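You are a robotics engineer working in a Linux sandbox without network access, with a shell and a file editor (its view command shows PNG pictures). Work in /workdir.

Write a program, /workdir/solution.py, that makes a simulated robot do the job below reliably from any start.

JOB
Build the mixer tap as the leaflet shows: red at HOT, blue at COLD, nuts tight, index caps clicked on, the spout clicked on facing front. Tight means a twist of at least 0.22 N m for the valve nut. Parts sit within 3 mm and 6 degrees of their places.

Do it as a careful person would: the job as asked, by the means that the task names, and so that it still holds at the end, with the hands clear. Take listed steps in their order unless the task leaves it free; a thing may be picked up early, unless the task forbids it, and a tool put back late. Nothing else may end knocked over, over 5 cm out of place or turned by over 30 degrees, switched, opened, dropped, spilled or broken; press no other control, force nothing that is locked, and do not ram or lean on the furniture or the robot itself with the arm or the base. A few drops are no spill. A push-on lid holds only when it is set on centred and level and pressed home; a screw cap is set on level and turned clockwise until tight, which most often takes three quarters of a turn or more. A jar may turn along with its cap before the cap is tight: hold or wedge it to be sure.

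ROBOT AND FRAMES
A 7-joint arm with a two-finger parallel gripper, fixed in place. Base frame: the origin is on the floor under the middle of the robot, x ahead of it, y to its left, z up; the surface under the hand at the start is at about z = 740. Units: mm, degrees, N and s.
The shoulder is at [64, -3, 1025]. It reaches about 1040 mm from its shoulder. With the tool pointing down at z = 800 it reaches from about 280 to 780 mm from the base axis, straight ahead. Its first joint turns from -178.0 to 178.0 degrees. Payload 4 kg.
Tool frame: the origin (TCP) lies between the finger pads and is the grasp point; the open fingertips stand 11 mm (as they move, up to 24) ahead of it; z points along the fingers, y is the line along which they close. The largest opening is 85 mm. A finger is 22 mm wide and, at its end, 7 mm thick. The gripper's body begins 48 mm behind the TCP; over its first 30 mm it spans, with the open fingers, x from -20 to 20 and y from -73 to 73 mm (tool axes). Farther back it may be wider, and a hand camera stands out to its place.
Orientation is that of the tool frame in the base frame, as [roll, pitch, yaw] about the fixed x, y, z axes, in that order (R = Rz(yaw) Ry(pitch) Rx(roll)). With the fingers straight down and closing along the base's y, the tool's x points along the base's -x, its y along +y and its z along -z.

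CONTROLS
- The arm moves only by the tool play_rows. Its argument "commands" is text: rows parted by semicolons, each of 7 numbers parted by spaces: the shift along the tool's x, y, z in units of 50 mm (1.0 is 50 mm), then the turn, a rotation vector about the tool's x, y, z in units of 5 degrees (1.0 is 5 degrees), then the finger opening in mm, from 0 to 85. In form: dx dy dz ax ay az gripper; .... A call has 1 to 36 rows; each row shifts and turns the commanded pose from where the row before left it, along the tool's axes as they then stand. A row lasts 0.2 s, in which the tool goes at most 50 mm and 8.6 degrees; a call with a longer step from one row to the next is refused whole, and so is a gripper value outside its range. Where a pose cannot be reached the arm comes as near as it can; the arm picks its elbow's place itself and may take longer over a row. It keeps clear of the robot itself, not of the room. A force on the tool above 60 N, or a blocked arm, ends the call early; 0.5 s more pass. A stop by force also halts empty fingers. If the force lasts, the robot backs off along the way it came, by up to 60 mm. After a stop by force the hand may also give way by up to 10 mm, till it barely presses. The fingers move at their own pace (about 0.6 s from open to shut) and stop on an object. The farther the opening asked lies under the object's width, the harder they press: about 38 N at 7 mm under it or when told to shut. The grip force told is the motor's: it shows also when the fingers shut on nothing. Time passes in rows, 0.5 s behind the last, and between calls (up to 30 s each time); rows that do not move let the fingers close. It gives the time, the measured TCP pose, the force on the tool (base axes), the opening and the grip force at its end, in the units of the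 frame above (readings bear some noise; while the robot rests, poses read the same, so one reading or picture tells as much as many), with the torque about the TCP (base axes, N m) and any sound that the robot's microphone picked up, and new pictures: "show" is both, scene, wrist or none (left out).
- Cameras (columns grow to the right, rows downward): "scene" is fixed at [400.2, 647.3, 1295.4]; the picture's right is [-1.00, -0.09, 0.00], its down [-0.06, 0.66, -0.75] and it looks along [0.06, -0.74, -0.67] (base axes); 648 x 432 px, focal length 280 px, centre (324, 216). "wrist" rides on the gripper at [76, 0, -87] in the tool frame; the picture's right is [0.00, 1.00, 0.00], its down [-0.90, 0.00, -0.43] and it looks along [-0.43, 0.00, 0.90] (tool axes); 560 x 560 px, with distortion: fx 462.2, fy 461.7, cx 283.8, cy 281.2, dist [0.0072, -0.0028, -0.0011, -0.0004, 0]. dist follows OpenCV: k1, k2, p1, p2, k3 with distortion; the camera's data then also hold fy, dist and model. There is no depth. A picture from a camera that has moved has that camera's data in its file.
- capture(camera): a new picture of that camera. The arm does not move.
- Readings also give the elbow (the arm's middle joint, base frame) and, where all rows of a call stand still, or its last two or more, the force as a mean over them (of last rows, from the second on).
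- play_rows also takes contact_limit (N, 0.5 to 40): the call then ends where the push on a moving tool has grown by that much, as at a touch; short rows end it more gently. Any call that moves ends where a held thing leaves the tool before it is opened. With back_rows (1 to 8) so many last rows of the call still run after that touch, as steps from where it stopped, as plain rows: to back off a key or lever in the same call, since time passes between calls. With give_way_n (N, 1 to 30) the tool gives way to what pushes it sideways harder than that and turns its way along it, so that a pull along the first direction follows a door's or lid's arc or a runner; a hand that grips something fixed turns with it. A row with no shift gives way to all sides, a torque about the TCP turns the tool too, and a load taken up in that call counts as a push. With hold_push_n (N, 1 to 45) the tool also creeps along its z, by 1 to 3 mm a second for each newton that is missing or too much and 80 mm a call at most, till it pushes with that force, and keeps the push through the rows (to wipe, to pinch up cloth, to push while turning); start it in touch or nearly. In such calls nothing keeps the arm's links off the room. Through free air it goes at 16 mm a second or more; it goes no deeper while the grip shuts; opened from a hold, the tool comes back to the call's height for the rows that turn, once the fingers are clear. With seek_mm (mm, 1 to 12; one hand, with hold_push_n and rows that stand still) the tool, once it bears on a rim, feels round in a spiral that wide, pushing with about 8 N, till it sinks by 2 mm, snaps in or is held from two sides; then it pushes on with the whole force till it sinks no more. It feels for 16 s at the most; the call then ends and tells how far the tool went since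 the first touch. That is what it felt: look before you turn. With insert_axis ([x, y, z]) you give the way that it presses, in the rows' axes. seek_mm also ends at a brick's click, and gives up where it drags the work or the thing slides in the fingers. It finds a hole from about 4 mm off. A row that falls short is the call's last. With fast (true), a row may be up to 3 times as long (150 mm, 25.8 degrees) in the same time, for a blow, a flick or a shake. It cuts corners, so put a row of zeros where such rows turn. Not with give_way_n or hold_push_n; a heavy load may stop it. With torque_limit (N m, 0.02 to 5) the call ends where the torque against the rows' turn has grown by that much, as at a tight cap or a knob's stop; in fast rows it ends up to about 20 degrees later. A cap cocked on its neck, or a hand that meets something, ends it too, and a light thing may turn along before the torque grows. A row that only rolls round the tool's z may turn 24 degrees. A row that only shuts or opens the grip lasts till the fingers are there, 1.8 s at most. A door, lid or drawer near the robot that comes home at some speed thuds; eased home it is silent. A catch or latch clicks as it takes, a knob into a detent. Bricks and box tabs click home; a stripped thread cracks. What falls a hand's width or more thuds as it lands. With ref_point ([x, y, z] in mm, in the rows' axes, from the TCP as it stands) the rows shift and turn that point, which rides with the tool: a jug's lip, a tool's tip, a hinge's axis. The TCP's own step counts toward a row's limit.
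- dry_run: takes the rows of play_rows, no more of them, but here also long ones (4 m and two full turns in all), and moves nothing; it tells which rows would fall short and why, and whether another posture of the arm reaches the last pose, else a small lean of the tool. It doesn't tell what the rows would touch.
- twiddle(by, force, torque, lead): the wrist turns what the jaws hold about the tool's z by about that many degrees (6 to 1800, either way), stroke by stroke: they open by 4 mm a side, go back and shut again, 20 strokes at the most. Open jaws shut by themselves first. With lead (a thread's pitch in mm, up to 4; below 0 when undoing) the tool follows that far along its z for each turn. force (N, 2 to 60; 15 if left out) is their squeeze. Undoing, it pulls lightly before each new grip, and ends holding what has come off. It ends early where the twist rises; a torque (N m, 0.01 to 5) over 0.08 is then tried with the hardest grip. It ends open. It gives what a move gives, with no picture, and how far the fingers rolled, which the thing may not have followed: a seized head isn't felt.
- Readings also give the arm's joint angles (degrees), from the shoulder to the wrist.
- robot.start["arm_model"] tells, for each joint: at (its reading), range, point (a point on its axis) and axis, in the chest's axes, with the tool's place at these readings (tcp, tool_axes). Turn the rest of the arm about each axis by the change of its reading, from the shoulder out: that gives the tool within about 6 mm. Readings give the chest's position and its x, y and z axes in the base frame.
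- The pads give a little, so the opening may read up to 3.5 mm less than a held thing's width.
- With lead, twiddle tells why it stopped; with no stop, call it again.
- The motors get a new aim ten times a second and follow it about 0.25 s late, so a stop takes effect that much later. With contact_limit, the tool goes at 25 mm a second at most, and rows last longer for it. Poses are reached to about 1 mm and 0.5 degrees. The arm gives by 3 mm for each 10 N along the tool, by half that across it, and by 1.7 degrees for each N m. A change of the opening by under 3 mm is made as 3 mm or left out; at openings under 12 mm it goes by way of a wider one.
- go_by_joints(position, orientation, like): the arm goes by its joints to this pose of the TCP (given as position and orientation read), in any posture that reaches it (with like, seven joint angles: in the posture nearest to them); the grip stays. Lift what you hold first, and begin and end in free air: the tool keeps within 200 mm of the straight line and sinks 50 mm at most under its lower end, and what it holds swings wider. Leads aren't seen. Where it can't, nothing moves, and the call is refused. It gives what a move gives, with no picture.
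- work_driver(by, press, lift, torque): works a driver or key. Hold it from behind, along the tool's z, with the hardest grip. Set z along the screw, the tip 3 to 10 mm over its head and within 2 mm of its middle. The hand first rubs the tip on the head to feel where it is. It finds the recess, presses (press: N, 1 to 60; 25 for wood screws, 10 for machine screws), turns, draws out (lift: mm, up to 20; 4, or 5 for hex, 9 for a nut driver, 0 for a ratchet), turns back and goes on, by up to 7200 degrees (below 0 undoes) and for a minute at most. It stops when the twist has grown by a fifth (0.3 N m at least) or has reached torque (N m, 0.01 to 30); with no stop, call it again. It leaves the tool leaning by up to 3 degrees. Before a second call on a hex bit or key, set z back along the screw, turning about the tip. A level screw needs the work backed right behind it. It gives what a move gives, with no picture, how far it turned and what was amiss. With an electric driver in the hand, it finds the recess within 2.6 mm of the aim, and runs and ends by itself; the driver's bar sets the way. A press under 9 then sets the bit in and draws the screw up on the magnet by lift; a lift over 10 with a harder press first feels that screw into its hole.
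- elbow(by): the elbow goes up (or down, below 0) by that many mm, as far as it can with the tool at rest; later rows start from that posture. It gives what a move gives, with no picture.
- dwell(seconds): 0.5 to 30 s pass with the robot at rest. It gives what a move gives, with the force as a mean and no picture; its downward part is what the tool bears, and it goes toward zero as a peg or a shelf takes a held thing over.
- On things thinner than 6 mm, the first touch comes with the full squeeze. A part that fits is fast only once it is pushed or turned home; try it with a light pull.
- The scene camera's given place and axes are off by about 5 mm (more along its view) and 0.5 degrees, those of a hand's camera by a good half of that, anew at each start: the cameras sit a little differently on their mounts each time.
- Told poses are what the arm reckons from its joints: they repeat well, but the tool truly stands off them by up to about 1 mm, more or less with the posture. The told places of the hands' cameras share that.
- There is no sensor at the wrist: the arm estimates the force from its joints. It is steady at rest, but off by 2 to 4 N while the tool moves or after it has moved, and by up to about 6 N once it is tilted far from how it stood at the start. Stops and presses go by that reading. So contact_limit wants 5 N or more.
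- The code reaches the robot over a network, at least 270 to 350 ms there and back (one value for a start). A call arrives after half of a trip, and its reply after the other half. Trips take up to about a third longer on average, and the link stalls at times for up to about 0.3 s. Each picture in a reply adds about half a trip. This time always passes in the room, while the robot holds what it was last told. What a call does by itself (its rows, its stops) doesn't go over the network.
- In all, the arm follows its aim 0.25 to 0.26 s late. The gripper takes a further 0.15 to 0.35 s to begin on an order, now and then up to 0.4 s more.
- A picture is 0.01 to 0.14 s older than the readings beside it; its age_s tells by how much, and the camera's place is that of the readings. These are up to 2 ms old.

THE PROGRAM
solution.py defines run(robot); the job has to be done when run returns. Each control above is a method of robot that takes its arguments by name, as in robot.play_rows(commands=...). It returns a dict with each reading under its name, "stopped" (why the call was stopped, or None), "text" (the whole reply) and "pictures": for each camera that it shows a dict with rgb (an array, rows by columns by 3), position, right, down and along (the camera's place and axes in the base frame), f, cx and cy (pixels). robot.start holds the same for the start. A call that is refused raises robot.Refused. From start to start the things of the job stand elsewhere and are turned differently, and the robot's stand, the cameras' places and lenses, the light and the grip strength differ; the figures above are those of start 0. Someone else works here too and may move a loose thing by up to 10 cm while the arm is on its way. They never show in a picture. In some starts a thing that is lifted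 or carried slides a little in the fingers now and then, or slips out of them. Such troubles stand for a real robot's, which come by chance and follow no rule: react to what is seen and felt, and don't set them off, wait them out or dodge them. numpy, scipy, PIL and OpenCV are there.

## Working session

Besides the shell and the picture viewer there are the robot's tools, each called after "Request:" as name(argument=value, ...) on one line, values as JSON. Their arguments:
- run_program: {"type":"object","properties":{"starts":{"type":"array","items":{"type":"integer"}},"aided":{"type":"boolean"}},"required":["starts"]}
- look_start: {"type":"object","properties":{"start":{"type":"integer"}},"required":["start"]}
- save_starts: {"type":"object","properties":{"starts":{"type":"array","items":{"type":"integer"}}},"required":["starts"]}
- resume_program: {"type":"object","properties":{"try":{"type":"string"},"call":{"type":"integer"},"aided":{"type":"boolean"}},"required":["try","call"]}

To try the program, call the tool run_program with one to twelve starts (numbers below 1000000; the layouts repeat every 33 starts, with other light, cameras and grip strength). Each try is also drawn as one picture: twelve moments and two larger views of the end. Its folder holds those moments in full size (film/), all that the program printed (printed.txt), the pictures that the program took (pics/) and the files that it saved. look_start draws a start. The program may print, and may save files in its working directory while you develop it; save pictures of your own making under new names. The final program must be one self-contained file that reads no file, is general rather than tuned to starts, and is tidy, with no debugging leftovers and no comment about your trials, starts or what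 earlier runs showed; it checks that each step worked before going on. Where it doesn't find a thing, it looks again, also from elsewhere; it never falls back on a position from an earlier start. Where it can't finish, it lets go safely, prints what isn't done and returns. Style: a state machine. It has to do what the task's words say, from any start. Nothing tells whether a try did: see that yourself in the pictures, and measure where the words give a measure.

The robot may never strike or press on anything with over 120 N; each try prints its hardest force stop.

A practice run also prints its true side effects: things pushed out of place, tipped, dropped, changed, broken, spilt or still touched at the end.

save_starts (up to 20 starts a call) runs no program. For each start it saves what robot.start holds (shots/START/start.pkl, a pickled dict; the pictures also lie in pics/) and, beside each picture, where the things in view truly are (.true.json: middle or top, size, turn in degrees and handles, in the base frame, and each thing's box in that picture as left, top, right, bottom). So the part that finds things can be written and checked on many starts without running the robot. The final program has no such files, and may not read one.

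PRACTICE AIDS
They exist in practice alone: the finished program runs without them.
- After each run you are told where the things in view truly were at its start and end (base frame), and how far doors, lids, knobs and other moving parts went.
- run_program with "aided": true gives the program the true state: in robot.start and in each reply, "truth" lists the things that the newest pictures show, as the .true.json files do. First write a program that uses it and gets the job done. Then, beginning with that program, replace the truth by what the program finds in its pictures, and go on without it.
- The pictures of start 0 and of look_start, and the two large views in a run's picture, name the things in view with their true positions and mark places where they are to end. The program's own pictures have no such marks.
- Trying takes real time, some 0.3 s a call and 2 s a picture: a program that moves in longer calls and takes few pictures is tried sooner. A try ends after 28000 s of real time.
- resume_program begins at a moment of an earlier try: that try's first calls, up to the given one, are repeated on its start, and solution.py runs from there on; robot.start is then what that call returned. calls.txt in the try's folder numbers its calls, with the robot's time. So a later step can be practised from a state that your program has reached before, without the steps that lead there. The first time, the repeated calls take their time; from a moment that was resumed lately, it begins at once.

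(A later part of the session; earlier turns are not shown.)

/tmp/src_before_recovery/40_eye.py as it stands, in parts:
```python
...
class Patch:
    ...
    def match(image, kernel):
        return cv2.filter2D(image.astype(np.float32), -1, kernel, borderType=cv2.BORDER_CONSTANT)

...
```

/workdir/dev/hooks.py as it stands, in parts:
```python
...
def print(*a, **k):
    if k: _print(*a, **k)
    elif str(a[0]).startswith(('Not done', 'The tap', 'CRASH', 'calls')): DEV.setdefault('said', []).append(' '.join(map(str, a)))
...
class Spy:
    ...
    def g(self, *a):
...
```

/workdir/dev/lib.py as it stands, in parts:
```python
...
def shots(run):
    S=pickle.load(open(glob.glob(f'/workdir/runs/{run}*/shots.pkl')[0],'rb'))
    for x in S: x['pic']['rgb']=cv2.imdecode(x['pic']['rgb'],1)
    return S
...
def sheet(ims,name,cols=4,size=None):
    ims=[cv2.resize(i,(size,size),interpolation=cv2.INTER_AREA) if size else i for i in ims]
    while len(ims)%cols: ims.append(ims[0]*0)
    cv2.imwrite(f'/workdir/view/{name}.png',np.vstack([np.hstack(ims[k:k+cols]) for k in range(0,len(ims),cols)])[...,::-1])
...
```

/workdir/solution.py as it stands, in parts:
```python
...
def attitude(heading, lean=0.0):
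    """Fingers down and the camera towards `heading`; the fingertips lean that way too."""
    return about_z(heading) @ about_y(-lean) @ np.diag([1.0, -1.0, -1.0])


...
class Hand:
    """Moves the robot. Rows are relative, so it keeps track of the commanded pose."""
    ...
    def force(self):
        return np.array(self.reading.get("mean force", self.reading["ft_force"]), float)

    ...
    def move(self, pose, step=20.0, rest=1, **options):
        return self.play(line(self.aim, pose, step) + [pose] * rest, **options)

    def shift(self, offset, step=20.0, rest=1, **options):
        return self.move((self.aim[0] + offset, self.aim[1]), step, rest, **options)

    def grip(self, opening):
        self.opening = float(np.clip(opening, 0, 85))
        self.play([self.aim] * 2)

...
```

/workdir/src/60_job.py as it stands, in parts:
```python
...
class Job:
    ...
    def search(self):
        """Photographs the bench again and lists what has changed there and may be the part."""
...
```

Request:
run_program(starts=[92,93,94,95,96,97], aided=true)

```text
start 92: the program ran to its end; ended at 2712 s after 1023 calls; force stops 0; side effects: none; picture: runs/025_start92/film.png
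truly, at the start (base frame, mm): red valve middle [701.0, 115.0, 771.0], turned -176.0 degrees; valve shroud middle [354.0, 83.0, 753.0], turned 170.0 degrees; cross handle middle [648.0, 298.0, 750.0], turned -173.0 degrees; blue valve middle [493.0, -349.0, 771.0], turned -102.0 degrees; valve shroud middle [487.0, -92.0, 753.0], turned -131.0 degrees; cross handle middle [571.0, -450.0, 750.0], turned -55.0 degrees; bearing ring middle [766.0, 7.0, 744.0], turned -97.0 degrees; spout collar middle [809.0, -286.0, 747.0], turned -50.0 degrees; valve nut middle [499.0, 145.0, 748.0], turned 172.0 degrees; red index cap middle [503.0, 70.0, 747.0], turned 177.0 degrees; valve nut middle [679.0, -289.0, 748.0], turned -81.0 degrees; blue index cap middle [595.0, -323.0, 747.0], turned 81.0 degrees; swan neck spout middle [725.0, -146.0, 838.0], turned -180.0 degrees
truly, at the end (base frame, mm): valve shroud middle [600.0, 10.0, 813.0], turned -178.0 degrees; cross handle middle [600.0, 9.0, 836.0], turned -180.0 degrees; valve shroud middle [600.0, -171.0, 813.0], turned -142.0 degrees; cross handle middle [600.0, -171.0, 836.0], turned -180.0 degrees; spout collar middle [600.0, -79.0, 815.0], turned -157.0 degrees; red index cap middle [600.0, 10.0, 855.0], turned 169.0 degrees; blue index cap middle [599.0, -170.0, 855.0], turned 95.0 degrees; swan neck spout middle [541.0, -75.0, 908.0], turned -95.0 degrees
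Not done: spout (middle) 1 calls 1021 sim 2712.1 real 1249

start 93: the program ran to its end; ended at 2711 s after 1061 calls; force stops 0; side effects: none; picture: runs/025_start93/film.png
truly, at the start (base frame, mm): red valve middle [627.0, 337.0, 771.0], turned 14.0 degrees; valve shroud middle [391.0, 115.0, 753.0], turned -54.0 degrees; cross handle middle [485.0, 95.0, 750.0], turned -154.0 degrees; blue valve middle [470.0, -298.0, 771.0], turned -65.0 degrees; valve shroud middle [843.0, 26.0, 753.0], turned -51.0 degrees; cross handle middle [907.0, -246.0, 750.0], turned -52.0 degrees; bearing ring middle [696.0, 84.0, 744.0], turned 85.0 degrees; spout collar middle [491.0, -166.0, 747.0], turned -137.0 degrees; valve nut middle [516.0, 202.0, 748.0], turned -113.0 degrees; red index cap middle [608.0, 234.0, 747.0], turned 145.0 degrees; valve nut middle [632.0, -207.0, 748.0], turned -99.0 degrees; blue index cap middle [666.0, -282.0, 747.0], turned -72.0 degrees; swan neck spout middle [725.0, -46.0, 838.0], turned 180.0 degrees
truly, at the end (base frame, mm): valve shroud middle [600.0, 109.0, 813.0], turned -43.0 degrees; cross handle middle [601.0, 109.0, 836.0], turned -90.0 degrees; valve shroud middle [600.0, -71.0, 813.0], turned -59.0 degrees; cross handle middle [600.0, -71.0, 836.0], turned -88.0 degrees; spout collar middle [600.0, 19.0, 815.0], turned -53.0 degrees; red index cap middle [600.0, 110.0, 855.0], turned 133.0 degrees; blue index cap middle [600.0, -71.0, 856.0], turned -54.0 degrees; swan neck spout middle [750.0, 34.0, 757.0], turned 48.0 degrees
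Not done: spout (middle) 1 calls 1061 sim 2710.5 real 1372

start 94: the program ran to its end; ended at 2709 s after 1022 calls; force stops 0; side effects: none; picture: runs/025_start94/film.png
truly, at the start (base frame, mm): red valve middle [483.0, -50.0, 771.0], turned -168.0 degrees; valve shroud middle [471.0, 85.0, 753.0], turned 58.0 degrees; cross handle middle [699.0, 464.0, 750.0], turned 116.0 degrees; blue valve middle [736.0, -172.0, 771.0], turned 171.0 degrees; valve shroud middle [829.0, -82.0, 753.0], turned -21.0 degrees; cross handle middle [851.0, -189.0, 750.0], turned 127.0 degrees; bearing ring middle [718.0, 177.0, 744.0], turned 164.0 degrees; spout collar middle [566.0, -259.0, 747.0], turned -148.0 degrees; valve nut middle [627.0, 308.0, 748.0], turned -99.0 degrees; red index cap middle [458.0, 307.0, 747.0], turned -78.0 degrees; valve nut middle [667.0, -140.0, 748.0], turned -173.0 degrees; blue index cap middle [530.0, -127.0, 747.0], turned -86.0 degrees; swan neck spout middle [725.0, 4.0, 838.0], turned 180.0 degrees
truly, at the end (base frame, mm): valve shroud middle [599.0, 159.0, 813.0], turned 74.0 degrees; cross handle middle [600.0, -20.0, 836.0], turned -88.0 degrees; valve shroud middle [600.0, -19.0, 813.0], turned -9.0 degrees; cross handle middle [600.0, 160.0, 836.0], turned 180.0 degrees; spout collar middle [600.0, 71.0, 815.0], turned -7.0 degrees; red index cap middle [599.0, 160.0, 855.0], turned -99.0 degrees; blue index cap middle [600.0, -20.0, 855.0], turned -21.0 degrees; swan neck spout middle [407.0, 106.0, 752.0], turned 115.0 degrees
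Not done: spout (middle) 1 calls 1018 sim 2708.6 real 1351

start 95: the program ran to its end; ended at 2448 s after 880 calls; force stops 0; side effects: none; picture: runs/025_start95/film.png
truly, at the start (base frame, mm): red valve middle [505.0, -19.0, 771.0], turned -130.0 degrees; valve shroud middle [652.0, 356.0, 753.0], turned -85.0 degrees; cross handle middle [420.0, 109.0, 750.0], turned -164.0 degrees; blue valve middle [792.0, -188.0, 771.0], turned 72.0 degrees; valve shroud middle [708.0, -158.0, 753.0], turned -47.0 degrees; cross handle middle [743.0, -264.0, 750.0], turned -99.0 degrees; bearing ring middle [672.0, 447.0, 744.0], turned -94.0 degrees; spout collar middle [518.0, -264.0, 747.0], turned 97.0 degrees; valve nut middle [500.0, 294.0, 748.0], turned -91.0 degrees; red index cap middle [636.0, 279.0, 747.0], turned -50.0 degrees; valve nut middle [606.0, -166.0, 748.0], turned -92.0 degrees; blue index cap middle [504.0, -105.0, 747.0], turned -119.0 degrees; swan neck spout middle [725.0, 4.0, 838.0], turned -180.0 degrees
truly, at the end (base frame, mm): valve shroud middle [599.0, -19.0, 813.0], turned -144.0 degrees; cross handle middle [600.0, 161.0, 836.0], turned 180.0 degrees; valve shroud middle [601.0, 161.0, 813.0], turned -4.0 degrees; cross handle middle [599.0, -19.0, 836.0], turned -87.0 degrees; spout collar middle [600.0, 71.0, 815.0], turned -113.0 degrees; red index cap middle [600.0, 161.0, 855.0], turned -59.0 degrees; blue index cap middle [600.0, -19.0, 855.0], turned -114.0 degrees; swan neck spout middle [541.0, 75.0, 908.0], turned -95.0 degrees
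Not done: spout (middle) 1 calls 879 sim 2447.8 real 1086

start 96: the program ran to its end; ended at 2479 s after 976 calls; force stops 0; side effects: none; picture: runs/025_start96/film.png
truly, at the start (base frame, mm): red valve middle [504.0, 438.0, 771.0], turned -90.0 degrees; valve shroud middle [471.0, 120.0, 753.0], turned -134.0 degrees; cross handle middle [642.0, 361.0, 750.0], turned 162.0 degrees; blue valve middle [880.0, -55.0, 771.0], turned -172.0 degrees; valve shroud middle [488.0, -44.0, 753.0], turned 42.0 degrees; cross handle middle [363.0, -46.0, 750.0], turned -112.0 degrees; bearing ring middle [713.0, 193.0, 744.0], turned -163.0 degrees; spout collar middle [673.0, -310.0, 747.0], turned 10.0 degrees; valve nut middle [481.0, 202.0, 748.0], turned 131.0 degrees; red index cap middle [548.0, 358.0, 747.0], turned -73.0 degrees; valve nut middle [716.0, -136.0, 748.0], turned -54.0 degrees; blue index cap middle [485.0, -180.0, 747.0], turned -117.0 degrees; swan neck spout middle [725.0, 4.0, 838.0], turned -180.0 degrees
truly, at the end (base frame, mm): valve shroud middle [601.0, 159.0, 813.0], turned -121.0 degrees; cross handle middle [601.0, 159.0, 836.0], turned 179.0 degrees; valve shroud middle [599.0, -21.0, 813.0], turned 26.0 degrees; cross handle middle [600.0, -21.0, 836.0], turned 90.0 degrees; spout collar middle [600.0, 69.0, 815.0], turned 94.0 degrees; red index cap middle [600.0, 160.0, 855.0], turned -93.0 degrees; blue index cap middle [600.0, -21.0, 855.0], turned -97.0 degrees; swan neck spout middle [699.0, 31.0, 763.0], turned 1.0 degrees
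Not done: spout (middle) 1 calls 975 sim 2479.1 real 1321

start 97: the program ran to its end; ended at 2282 s after 882 calls; force stops 0; side effects: none; picture: runs/025_start97/film.png
truly, at the start (base frame, mm): red valve middle [436.0, -3.0, 771.0], turned -169.0 degrees; valve shroud middle [362.0, 97.0, 753.0], turned 71.0 degrees; cross handle middle [696.0, 351.0, 750.0], turned 24.0 degrees; blue valve middle [789.0, -184.0, 771.0], turned -92.0 degrees; valve shroud middle [647.0, -431.0, 753.0], turned -136.0 degrees; cross handle middle [780.0, -282.0, 750.0], turned 93.0 degrees; bearing ring middle [474.0, 142.0, 744.0], turned -43.0 degrees; spout collar middle [556.0, -436.0, 747.0], turned 92.0 degrees; valve nut middle [733.0, 188.0, 748.0], turned -85.0 degrees; red index cap middle [457.0, 211.0, 747.0], turned -95.0 degrees; valve nut middle [481.0, -211.0, 748.0], turned 177.0 degrees; blue index cap middle [629.0, -307.0, 747.0], turned -70.0 degrees; swan neck spout middle [725.0, -96.0, 838.0], turned 180.0 degrees
truly, at the end (base frame, mm): valve shroud middle [600.0, 59.0, 813.0], turned 84.0 degrees; cross handle middle [601.0, 61.0, 836.0], turned 2.0 degrees; valve shroud middle [599.0, -120.0, 813.0], turned -134.0 degrees; cross handle middle [600.0, -120.0, 836.0], turned -90.0 degrees; spout collar middle [601.0, -30.0, 815.0], turned 74.0 degrees; red index cap middle [601.0, 60.0, 855.0], turned -130.0 degrees; blue index cap middle [600.0, -120.0, 855.0], turned -54.0 degrees; swan neck spout middle [690.0, 224.0, 752.0], turned -127.0 degrees
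Not done: spout (middle) 1 calls 881 sim 2282.2 real 1177
```

```bash
cd /workdir && for d in runs/025_*; do echo "== $d"; awk '/INJECT spout \[/{p=1} p' $d/log.txt | awk '/TRUE swan/{t=$0; print; next} /^(INJECT|COUNT_SETBACK|REFUSED|Traceback|   fallen|   hold lean|DRAG|FIT|CHECK_SP|PRESS)/{print}' | sed 's/COUNT_SETBACK spout middle/ SB/; s/^ *TRUE swan neck spout/   T/; s/ spout middle//' | cut -c1-110 | head -19; done
```

```text
== runs/025_start92
INJECT spout [678.8, -151.9, 848.5]
   T [684.0, -100.0, 799.0] yaw -177.0 tilt 71 [720.0, 877.0]
 SB it was let go
 SB it lies at a tilt of 82 degrees
   fallen [738.6, -139.9, 763.8] axis [0.5, 0.85, 0.14] S 0.05
   hold lean -81 [69.3, 0.0, 28.4] [-90]
   T [673.0, -350.0, 752.0] yaw 170.0 tilt 92 [735.0, 770.0]
 SB it lies at a tilt of 95 degrees
   fallen [709.7, -297.1, 756.7] axis [-0.92, 0.38, -0.09] S 0.14
   T [677.0, -347.0, 787.0] yaw 179.0 tilt 108 [738.0, 835.0]
FIT
   T [541.0, -69.0, 946.0] yaw -95.0 tilt 13 [858.0, 1034.0]
PRESS
 SB it does not click
   hold lean -66 [64.1, -0.0, 46.6] [-90]
   T [411.0, -119.0, 752.0] yaw 134.0 tilt 92 [735.0, 770.0]
 SB it lies at a tilt of 100 degrees
   fallen [473.7, -101.1, 754.2] axis [-0.52, 0.84, -0.18] S 0.11
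   T [415.0, -117.0, 796.0] yaw 141.0 tilt 93 [776.0, 816.0]
== runs/025_start93
INJECT spout [679.0, -52.5, 849.0]
   T [742.0, 35.0, 758.0] yaw 42.0 tilt 95 [731.0, 785.0]
 SB it was let go
 SB it lies at a tilt of 95 degrees
   fallen [722.4, -21.4, 763.5] axis [0.99, -0.08, -0.08] S 0.14
DRAG
 SB it lies at a tilt of 88 degrees
   fallen [723.1, -25.8, 758.3] axis [1.0, 0.01, 0.03] S 0.16
DRAG
 SB the fingers cannot get at it
 SB it lies at a tilt of 94 degrees
   fallen [723.5, -23.1, 762.4] axis [1.0, -0.06, -0.07] S 0.14
DRAG
 SB it lies at a tilt of 87 degrees
   fallen [724.2, -26.2, 757.3] axis [1.0, 0.02, 0.04] S 0.15
DRAG
 SB the fingers cannot get at it
 SB it lies at a tilt of 94 degrees
   fallen [724.5, -23.8, 760.8] axis [1.0, -0.05, -0.06] S 0.15
== runs/025_start94
INJECT spout [678.8, -2.2, 849.1]
   T [719.0, 65.0, 758.0] yaw 71.0 tilt 94 [731.0, 784.0]
 SB it was let go
 SB it lies at a tilt of 92 degrees
   fallen [730.9, 3.2, 753.9] axis [0.91, 0.42, -0.04] S 0.12
   hold lean 96 [-69.2, -0.0, 17.6] [90]
   T [730.0, -176.0, 752.0] yaw -49.0 tilt 92 [735.0, 770.0]
 SB it lies at a tilt of 92 degrees
   fallen [670.2, -189.1, 751.9] axis [0.46, -0.89, -0.03] S 0.24
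   T [728.0, -176.0, 752.0] yaw -50.0 tilt 92 [735.0, 770.0]
 SB it slipped out of the fingers
 SB it lies at a tilt of 92 degrees
   fallen [668.8, -188.1, 751.8] axis [0.45, -0.89, -0.03] S 0.24
   hold lean 99 [-69.1, -0.0, 7.7] [90]
   T [689.0, -177.0, 752.0] yaw -50.0 tilt 92 [735.0, 770.0]
 SB it lies at a tilt of 92 degrees
   fallen [628.8, -189.3, 751.8] axis [0.44, -0.9, -0.03] S 0.23
   T [687.0, -176.0, 783.0] yaw -33.0 tilt 105 [737.0, 830.0]
REFUSED go_by_joints it found no way there; nothing moved
== runs/025_start95
INJECT spout [678.1, -1.8, 848.5]
   T [693.0, 34.0, 863.0] yaw 149.0 tilt 33 [753.0, 973.0]
 SB it was let go
   T [710.0, -81.0, 758.0] yaw -62.0 tilt 93 [731.0, 785.0]
 SB it lies at a tilt of 94 degrees
   fallen [694.2, -139.8, 750.8] axis [1.0, 0.02, -0.07] S 0.21
   hold lean 99 [-69.2, -0.0, 6.9] [90]
   T [690.0, -179.0, 752.0] yaw -51.0 tilt 92 [735.0, 770.0]
 SB it lies at a tilt of 92 degrees
   fallen [629.0, -189.2, 752.3] axis [0.44, -0.9, -0.03] S 0.23
   T [688.0, -177.0, 790.0] yaw -43.0 tilt 100 [756.0, 823.0]
REFUSED go_by_joints it found no way there; nothing moved
FIT
   T [541.0, 76.0, 952.0] yaw -93.0 tilt 8 [864.0, 1040.0]
PRESS
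CHECK_SPOUT
   T [541.0, 75.0, 908.0] yaw -95.0 tilt 0 [822.0, 995.0]
 SB it faces -4 degrees off the front, or has not clicked
CHECK_SPOUT
== runs/025_start96
INJECT spout [679.3, -3.4, 850.1]
   T [695.0, 33.0, 763.0] yaw 0.0 tilt 91 [747.0, 779.0]
 SB it was let go
 SB it lies at a tilt of 105 degrees
   fallen [937.9, 28.0, 751.5] axis [-0.97, 0.01, -0.25] S 0.04
DRAG
 SB the fingers cannot get at it
 SB it lies at a tilt of 88 degrees
   fallen [720.0, -23.4, 756.3] axis [0.8, 0.59, 0.04] S 0.15
DRAG
 SB the fingers cannot get at it
 SB it lies at a tilt of 87 degrees
   fallen [718.7, -22.8, 762.0] axis [0.78, 0.63, 0.06] S 0.11
DRAG
   T [699.0, 32.0, 763.0] yaw 0.0 tilt 91 [746.0, 779.0]
 SB it lies at a tilt of 94 degrees
   fallen [749.8, -13.1, 751.9] axis [0.47, 0.88, -0.08] S 0.06
DRAG
 SB the fingers cannot get at it
== runs/025_start97
INJECT spout [679.4, -102.5, 848.5]
   T [948.0, -236.0, 752.0] yaw -59.0 tilt 92 [735.0, 770.0]
 SB it was let go
 SB it lies at a tilt of 93 degrees
   fallen [915.4, -289.2, 757.4] axis [-0.69, 0.72, -0.05] S 0.13
   T [948.0, -240.0, 787.0] yaw -50.0 tilt 120 [728.0, 847.0]
FIT
   T [541.0, -44.0, 950.0] yaw -90.0 tilt 29 [867.0, 1032.0]
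PRESS
 SB it does not click
   hold lean -51 [54.2, 0.0, 62.2] [-90]
 SB the hand met something
   hold lean -51 [54.2, 0.0, 62.2] [-90]
 SB the hand met something
   hold lean -51 [54.2, 0.0, 62.2] [-90]
 SB the hand met something
   hold lean -51 [54.2, 0.0, 62.2] [-90]
   T [373.0, 162.0, 752.0] yaw 14.0 tilt 92 [735.0, 770.0]
 SB it slipped out of the fingers
```

```bash
cd /workdir && python - <<'E'
import re,glob,numpy as np
for d in sorted(glob.glob('runs/02[1245]_*')):
    L=open(d+'/log.txt').read().split('\n'); state='';g=None;out=[]
    for i,l in enumerate(L):
        if re.match(r'[A-Z_]+ ',l): state=' '.join(l.split()[:3])
        m=re.search(r't(\d+) .*at (\[.*?\])',l)
        if m:
            p=np.array(eval(m.group(2))); t=int(m.group(1)); gap=float(re.search(r' g (\S+)',l).group(1))
            if 'left the tool' in l: out.append('%s dt%d dxy%.0f dz%.0f'%(state.lower(),t-g[1],np.hypot(*(p-g[0])[:2]),p[2]-g[0][2]))
            if state.startswith(('GRASP','PICK_UP')) and (g is None or g[2]!=state+str(sum(x.startswith(('GRASP','PICK_UP')) for x in L[:i])) or p[2]<g[0][2]+1): g=(p,t,state+str(sum(x.startswith(('GRASP','PICK_UP')) for x in L[:i])))
    if out: print(d[5:],out)
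E
```

```text
021_start67 ['carry valve shroud dt5 dxy0 dz104', 'grasp cross handle dt3 dxy0 dz46']
021_start68 ['grasp valve nut dt2 dxy0 dz30']
021_start69 ['grasp valve nut dt2 dxy1 dz45']
022_start70 ['carry blue valve dt11 dxy342 dz154']
022_start81 ['grasp valve nut dt2 dxy1 dz45', 'carry valve nut dt7 dxy1 dz135']
024_start88 ['set_down red valve dt7 dxy13 dz109', 'carry valve shroud dt8 dxy93 dz149']
024_start89 ['grasp valve nut dt2 dxy1 dz45', 'carry valve nut dt9 dxy79 dz151']
025_start93 ['grasp cross handle dt2 dxy2 dz6']
025_start94 ['carry valve nut dt9 dxy0 dz149', 'pick_up spout middle dt1 dxy1 dz30']
025_start96 ['carry spout collar dt6 dxy1 dz79']
025_start97 ['grasp valve nut dt2 dxy0 dz45', 'set_down spout middle dt116 dxy623 dz131', 'set_down spout middle dt6 dxy1 dz86', 'carry spout middle dt12 dxy33 dz186']
```

```bash
cd /workdir && cat > dev/t12.py <<'E'
exec(open('/workdir/dev/lib.py').read())
ims=[]
for r in ('025_start92','025_start93','025_start94','025_start96'):
    S=[x for x in shots(r) if x['step']==12 and x['state']=='examine'][:4]
    ims+=[x['pic']['rgb'] for x in S]
sheet(ims,'s',4,330)
E
python dev/t12.py
```

```text
(no output)
```

View /workdir/view/s.png

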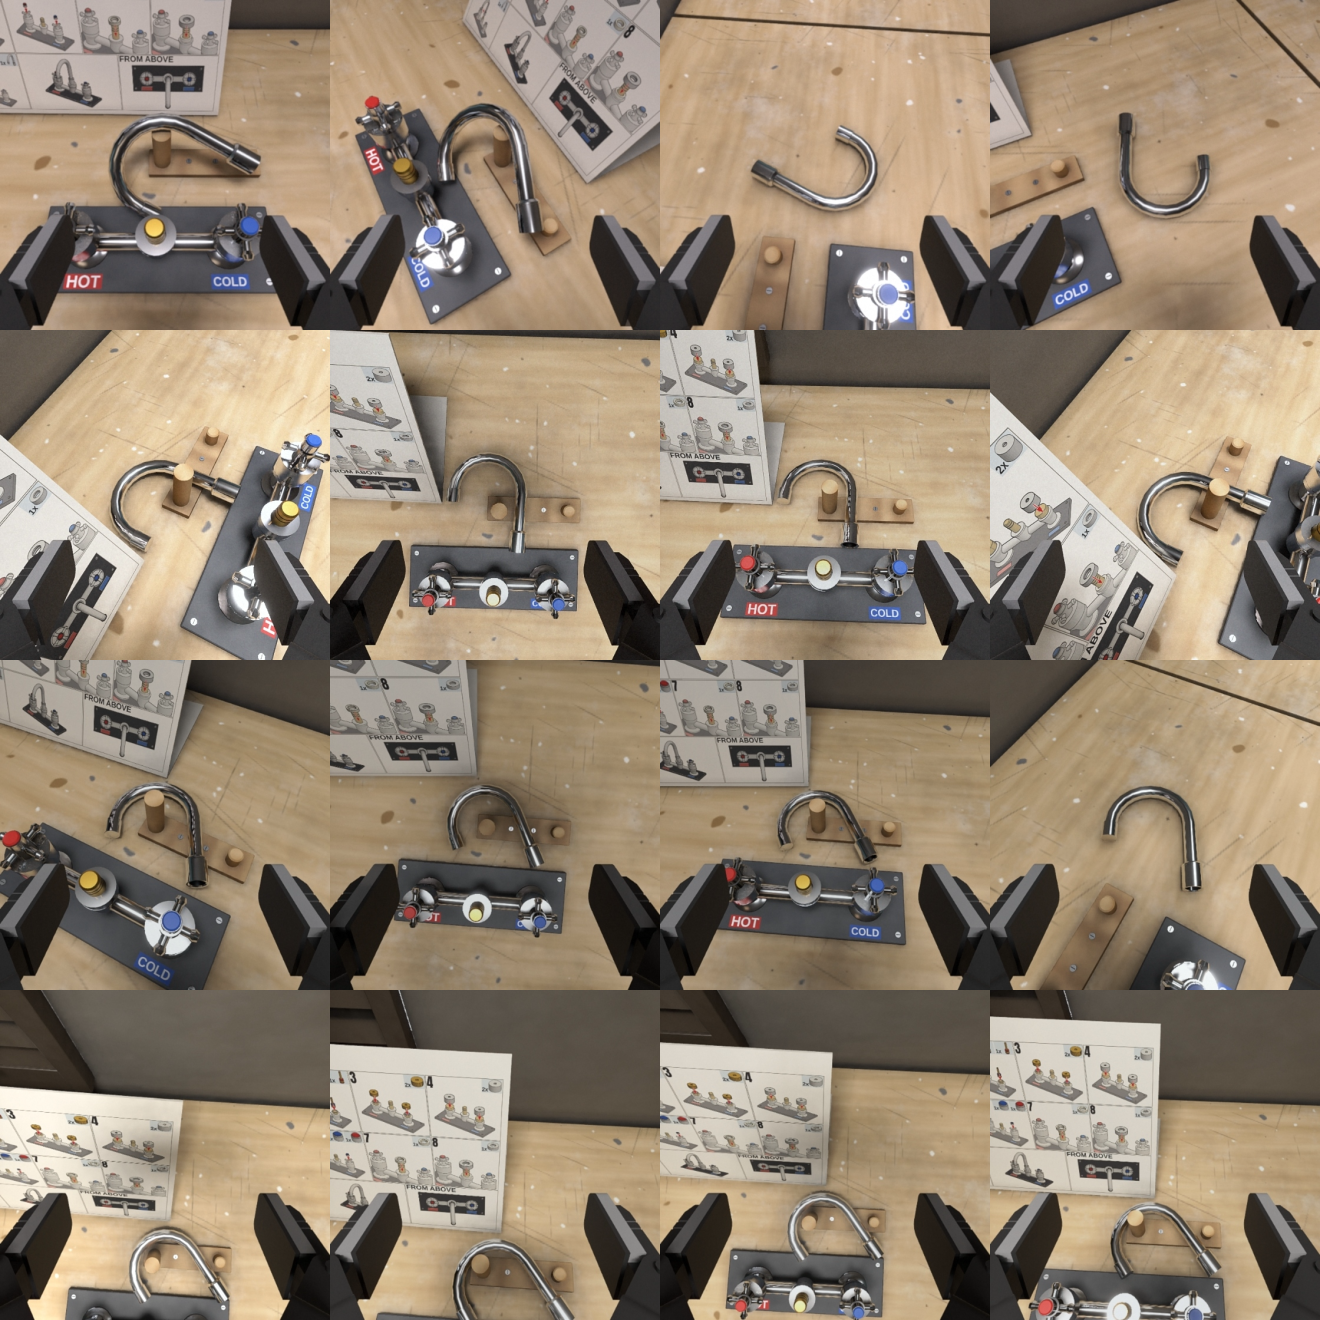

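```bash
cd /workdir && awk '/INJECT spout \[/{p=1} p' runs/025_start95/log.txt | awk '/^FIT/{p=1} p' | cut -c1-210 | head -44; awk '/INJECT spout \[/{p=1} p' runs/025_start95/log.txt | grep "^COUNT" | uniq -c
```

```text
FIT spout middle
   #704 play t1771  aim [599.7, 53.8, 943.5] at [599.1, 53.3, 942.9] [-179.7, 65.9, -89.6] F [-3.0, -0.8, -1.6] T [-0.02, -0.08, -0.58] g 19.8 q3 13 
      TRUE swan neck spout [541.0, 76.0, 952.0] yaw -93.0 tilt 8 [864.0, 1040.0]
   #705 capture 128
   #706 play t1775 {'contact_limit': 10.0} aim [599.7, 53.8, 943.5] at [599.6, 53.6, 928.1] [-179.7, 66.0, -89.6] F [-1.6, -0.7, 0.2] T [0.22, -0.21, -0.26] g 19.8 q3 14 stopped in row 12: TOUCH
   #707 play t1784 {'hold_push_n': 10, 'seek_mm': 5, 'insert_axis': [0.9135454576426008, 0.0, 0.40673664307580015]} aim [599.7, 53.8, 928.1] at [598.8, 55.4, 899.5] [-178.9, 68.4, -89.4] F [-1.1, -0.8, 0.5] T [
   #708 play t1786 {'contact_limit': 10.0} aim [598.8, 55.4, 899.5] at [599.0, 55.3, 899.3] [-178.6, 68.5, -88.8] F [-1.0, -1.4, 0.9] T [0.43, 0.06, -0.28] g 19.8 q3 12 stopped in row 5: TOUCH
PRESS spout middle
   #709 play t1787  aim [598.8, 55.4, 899.3] at [599.0, 55.2, 899.1] [-178.6, 68.6, -88.8] F [-1.5, -1.8, 4.9] T [0.44, 0.11, -0.31] g 19.8 q3 12 
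   #710 play t1789  aim [598.8, 55.4, 896.3] at [598.9, 55.1, 898.8] [-178.3, 68.8, -88.5] F [-2.7, -2.4, 9.9] T [0.49, 0.15, -0.29] g 19.8 q3 12 
   #711 play t1790  aim [598.8, 55.4, 893.3] at [599.3, 53.0, 897.3] [-179.0, 69.0, -89.3] F [-2.2, -5.8, 14.4] T [0.76, 0.22, -0.26] g 19.8 q3 12 heard: snap
RELEASE spout middle
   #712 play t1792  aim [598.8, 55.4, 890.3] at [599.3, 53.2, 897.5] [-179.5, 68.5, -89.8] F [-0.2, -5.8, 2.8] T [0.55, -0.07, -0.16] g 19.8 q3 12 
   #713 play t1794  aim [598.8, 55.4, 897.3] at [599.3, 53.2, 897.5] [-179.7, 68.4, -90.0] F [-1.1, -2.4, -0.7] T [0.44, 0.01, -0.29] g 33.3 q3 12 
   #714 play t1797  aim [598.8, 55.4, 897.3] at [598.8, -13.8, 924.1] [-179.8, 68.4, -90.0] F [-2.0, 1.0, -0.9] T [0.44, 0.13, -0.43] g 33.6 q3 13 
CHECK_SPOUT spout middle
   #715 play t1799  aim [598.1, -14.3, 924.9] at [598.0, -14.5, 924.2] [-179.8, 68.4, -90.1] F [-1.8, 1.2, -0.8] T [0.54, 0.0, -0.35] g 85.1 q3 13 
   #716 play t1808 {'contact_limit': 14.0} aim [598.1, -14.3, 924.9] at [599.6, -13.7, 1111.0] [-179.7, 68.3, -90.0] F [-0.2, -0.7, -2.2] T [0.57, 0.15, -0.26] g 85.1 q3 -1 
   #717 go_b t1812  aim [416.6, 114.8, 996.6] at [416.8, 115.1, 996.5] [150.1, -0.4, -76.5] F [-1.2, 1.9, -1.8] T [-0.14, 0.01, -0.07] g 85.1 q3 1 
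   #718 go_b t1815  aim [451.5, 175.2, 1110.0] at [451.6, 175.2, 1110.4] [179.8, -55.4, -50.0] F [-2.8, -0.6, -0.3] T [-0.21, -0.57, 0.05] g 85.1 q3 -0 
   #719 play t1818 {'contact_limit': 14.0} aim [451.5, 175.2, 1110.0] at [451.6, 174.7, 1075.6] [179.8, -55.3, -50.0] F [-2.9, -0.3, 2.5] T [0.05, -0.19, -0.08] g 85.1 q3 -0 
      TRUE swan neck spout [541.0, 75.0, 908.0] yaw -95.0 tilt 0 [822.0, 995.0]
   #720 capture 129
   #721 go_b t1826  aim [311.9, 49.7, 971.3] at [311.5, 49.6, 971.3] [-174.2, 23.4, 6.9] F [-2.7, 0.0, -1.1] T [0.03, -0.05, -0.19] g 85.1 q3 -2 
   #722 go_b t1833  aim [451.5, -34.0, 1075.5] at [451.1, -34.1, 1075.2] [179.7, -55.3, 50.4] F [-1.1, -1.7, -0.6] T [0.64, 0.06, -0.06] g 85.1 q3 2 
   #723 capture 130
COUNT_SETBACK spout middle it faces -4 degrees off the front, or has not clicked
   #724 play t1836  aim [451.5, -34.0, 1075.5] at [451.0, -33.8, 1075.2] [179.7, -55.3, 50.4] F [-1.2, -1.7, -0.6] T [0.65, 0.06, -0.06] g 33.3 q3 2 
   #725 go_b t1839  aim [595.5, 13.3, 939.9] at [595.6, 13.7, 940.1] [-180.0, -49.9, 85.9] F [-0.5, -1.3, -0.6] T [0.36, 0.16, -0.05] g 33.3 q3 -0 
   #726 play t1843 {'contact_limit': 14.0} aim [595.5, 13.3, 939.9] at [599.5, 70.6, 891.8] [-180.0, -50.0, 85.9] F [-1.5, 0.2, -0.2] T [0.12, 0.04, -0.32] g 33.3 q3 -3 
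   #727 play t1845  aim [599.7, 70.6, 891.7] at [599.6, 70.4, 891.9] [179.9, -49.9, 85.9] F [-1.1, 0.0, -0.1] T [0.26, 0.03, -0.36] g 19.5 q3 -3 
   #728 play t1852  aim [599.7, 70.6, 891.7] at [599.6, 70.4, 891.9] [-179.9, -50.1, 89.4] F [-2.4, -0.1, -0.5] T [0.43, 0.03, -0.55] g 19.5 q3 -3 
RELEASE spout middle
   #729 play t1854  aim [599.7, 70.6, 891.7] at [599.6, 70.4, 891.9] [-179.9, -50.1, 89.5] F [-2.1, 0.0, -0.8] T [0.51, -0.01, -0.52] g 19.5 q3 -3 
   #730 play t1855  aim [599.7, 70.6, 891.9] at [599.7, 70.4, 891.8] [180.0, -50.1, 90.0] F [-1.7, 0.0, -1.0] T [0.26, -0.06, -0.26] g 33.6 q3 -3 
   #731 play t1858  aim [599.7, 70.6, 891.9] at [599.2, 12.9, 940.5] [180.0, -50.1, 90.0] F [-1.3, 0.8, -2.9] T [0.47, 0.27, -0.35] g 33.6 q3 -1 
CHECK_SPOUT spout middle
   #732 play t1860  aim [599.7, 13.1, 940.1] at [599.2, 13.0, 940.2] [-179.9, -50.1, 90.0] F [-1.3, 0.8, -3.0] T [0.47, 0.25, -0.31] g 85.1 q3 -1 
   #733 play t1869 {'contact_limit': 14.0} aim [599.7, 13.1, 940.1] at [599.0, 12.6, 1126.4] [179.9, -50.0, 90.1] F [-0.7, -0.5, -2.1] T [0.45, 0.09, -0.06] g 85.1 q3 -1 
   #734 go_b t1876  aim [447.1, 113.2, 1028.6] at [447.4, 113.1, 1028.4] [173.2, 20.4, 9.6] F [-1.0, 2.2, -1.7] T [-0.38, 0.09, 0.07] g 85.1 q3 1 
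   #735 go_b t1882  aim [451.5, 175.2, 1125.0] at [451.8, 174.8, 1125.2] [-179.8, -55.3, -50.3] F [-2.5, -1.0, -1.0] T [-0.18, -0.4, 0.05] g 85.1 q3 2 
   #736 play t1885 {'contact_limit': 14.0} aim [451.5, 175.2, 1125.0] at [451.4, 175.4, 1075.7] [-179.8, -55.3, -50.3] F [-1.4, 1.7, 1.1] T [-0.11, -0.29, -0.16] g 85.1 q3 2 
   #737 capture 131
   #738 go_b t1893  aim [313.3, 50.2, 970.6] at [313.8, 50.2, 970.5] [-174.7, 23.1, 6.4] F [-3.2, 1.3, -0.4] T [0.0, -0.2, -0.16] g 85.1 q3 0 
      1 COUNT_SETBACK spout middle it was let go
      1 COUNT_SETBACK spout middle it lies at a tilt of 94 degrees
      1 COUNT_SETBACK spout middle it lies at a tilt of 92 degrees
     10 COUNT_SETBACK spout middle it faces -4 degrees off the front, or has not clicked
      1 COUNT_SETBACK spout middle it cannot be set right
```

```bash
cd /workdir && cat src/[1-3]*.py > solution.py && cat >> solution.py <<'E'
def run(robot):
    h = Hand(robot); h.aim = h.pose
    def tr(tag):
        r = robot.capture(camera='scene'); t = [t for t in r['truth'] if 'swan' in t['name']]
        print(tag, h.reading['position'], h.reading['ft_force'], h.reading['wrist_torque'], [(x['centre'], x['yaw'], x['tilt']) for x in t])
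    h.grip(0); tr('start')
    R = attitude(0, 45)
    h.move((np.array([400, 130, 1075.]), R), 20); h.move((np.array([465, 125, 925.]), R), 15); tr('beside')
    print(h.shift(np.array([0, -40, 0.]), 2, 0, contact_limit=5)); tr('touch')
    for k in range(5):
        h.shift(np.array([0, -2, 0.]), 1, 2); tr('push')
        if abs(h.force[1]) > 14: break
    h.shift(np.array([0, 40, 0.]), 5); tr('off')
E
grep -n "" runs/025_start95/calls.txt | sed -n 721,725p | cut -c1-120
```

```text
721:721 1825.8 s go_by_joints
722:722 1833.0 s go_by_joints
723:723 1833.3 s capture
724:724 1835.9 s play_rows
725:725 1839.0 s go_by_joints
```

Request:
resume_program(try="025_start95", call=723, aided=true)

```text
start 95: the program ran to its end; ended at 1863 s after 19 calls; force stops 0; side effects: none; picture: runs/026_start95/film.png
truly, at the start (base frame, mm): red valve middle [505.0, -19.0, 771.0], turned -130.0 degrees; valve shroud middle [652.0, 356.0, 753.0], turned -85.0 degrees; cross handle middle [420.0, 109.0, 750.0], turned -164.0 degrees; blue valve middle [792.0, -188.0, 771.0], turned 72.0 degrees; valve shroud middle [708.0, -158.0, 753.0], turned -47.0 degrees; cross handle middle [743.0, -264.0, 750.0], turned -99.0 degrees; bearing ring middle [672.0, 447.0, 744.0], turned -94.0 degrees; spout collar middle [518.0, -264.0, 747.0], turned 97.0 degrees; valve nut middle [500.0, 294.0, 748.0], turned -91.0 degrees; red index cap middle [636.0, 279.0, 747.0], turned -50.0 degrees; valve nut middle [606.0, -166.0, 748.0], turned -92.0 degrees; blue index cap middle [504.0, -105.0, 747.0], turned -119.0 degrees; swan neck spout middle [725.0, 4.0, 838.0], turned -180.0 degrees
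truly, at the end (base frame, mm): valve shroud middle [599.0, -19.0, 813.0], turned -144.0 degrees; cross handle middle [600.0, 161.0, 836.0], turned 180.0 degrees; valve shroud middle [601.0, 161.0, 813.0], turned -4.0 degrees; cross handle middle [599.0, -19.0, 836.0], turned -87.0 degrees; spout collar middle [600.0, 71.0, 815.0], turned -113.0 degrees; red index cap middle [600.0, 161.0, 855.0], turned -59.0 degrees; blue index cap middle [600.0, -19.0, 855.0], turned -114.0 degrees; swan neck spout middle [538.0, 59.0, 907.0], turned -82.0 degrees; leaflet middle [889.0, 223.0, 873.0], turned -85.0 degrees
start [452.1, -33.7, 1075.4] [-1.6, -0.8, 0.7] [0.11, 0.0, -0.2] [([538.0, 78.0, 907.0], -98.0, 3)]
beside [464.3, 123.4, 924.6] [-0.9, 0.5, -0.3] [0.02, -0.1, -0.19] [([538.0, 78.0, 907.0], -98.0, 3)]
None
touch [463.6, 83.8, 924.5] [-1.9, -0.1, -1.6] [0.08, -0.34, -0.25] [([538.0, 64.0, 907.0], -87.0, 3)]
push [464.0, 82.3, 925.0] [-1.7, 0.1, -1.4] [0.1, -0.33, -0.03] [([538.0, 63.0, 907.0], -86.0, 3)]
push [464.3, 80.3, 925.4] [-0.7, -1.1, -0.9] [0.04, -0.29, -0.07] [([538.0, 62.0, 907.0], -85.0, 3)]
push [464.4, 78.0, 924.9] [-0.7, -1.6, -0.1] [0.13, 0.03, 0.08] [([538.0, 61.0, 907.0], -84.0, 3)]
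push [464.1, 75.7, 924.8] [0.1, -0.8, -2.2] [0.18, -0.29, 0.07] [([538.0, 60.0, 907.0], -83.0, 3)]
push [464.5, 74.2, 925.0] [-0.4, -0.1, -1.5] [0.13, -0.07, -0.09] [([539.0, 59.0, 907.0], -82.0, 3)]
off [463.9, 113.6, 924.6] [0.1, -2.2, 0.0] [0.11, 0.11, 0.15] [([538.0, 59.0, 907.0], -82.0, 3)]
```

```bash
cd /workdir && python - <<'E'
import re,glob,numpy as np
n=0
for d in sorted(glob.glob('runs/02[1245]_*')):
    L=open(d+'/log.txt').read().split('\n'); out=[]; inj=False
    for i,l in enumerate(L):
        inj|=l.startswith('INJECT spout [')
        m=re.search(r'INHAND fit (.*) (\[.*\]) tilt (\d+)',l)
        if m:
            n+=1; o=np.array(eval(m.group(2)))
            if np.hypot(*o[:2])>1.8 or int(m.group(3))>2 or abs(o[2])>3: out.append((m.group(1).split()[-1],m.group(2),int(m.group(3))))
        if l.startswith('FIT spout middle') and not inj:
            t=[x for x in L[i:i+4] if 'TRUE swan' in x]
            if t: out.append('SPOUT '+' '.join(t[0].split()[7:11]))
    if out: print(d[5:],out)
print(n)
E
cat > dev/t12.py <<'E'
exec(open('/workdir/dev/lib.py').read())
ims=[]
for r in ('022_start76','022_start80','025_start95','025_start97'):
    ims+=[x['pic']['rgb'] for x in shots(r) if x['step']==12 and x['state']=='fit'][:1]
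sheet(ims,'s',4,420)
E
python dev/t12.py
```

```text
021_start66 [('valve', '[-1.9, 0.2, -0.1]', 0), ('nut', '[-1.9, -0.2, 0.6]', 0), 'SPOUT yaw -90.0 tilt 0']
021_start67 ['SPOUT yaw -90.0 tilt 0']
021_start68 ['SPOUT yaw -91.0 tilt 0']
021_start69 ['SPOUT yaw -91.0 tilt 0']
022_start71 ['SPOUT yaw -91.0 tilt 0']
022_start72 ['SPOUT yaw -180.0 tilt 0']
022_start74 [('valve', '[-1.9, 0.1, 0.2]', 0), 'SPOUT yaw -90.0 tilt 1']
022_start75 ['SPOUT yaw -90.0 tilt 1']
022_start77 ['SPOUT yaw -90.0 tilt 1']
022_start79 [('handle', '[-0.4, -0.1, -0.8]', 5), ('handle', '[-2.1, -0.3, -1.9]', 0), 'SPOUT yaw -91.0 tilt 0']
022_start80 ['SPOUT yaw -90.0 tilt 1']
022_start81 [('valve', '[-2.6, 0.2, 0.4]', 0)]
025_start93 [('handle', '[-1.5, -0.7, -0.4]', 5)]
025_start94 [('handle', '[-1.7, -0.1, -1.1]', 3)]
256
```

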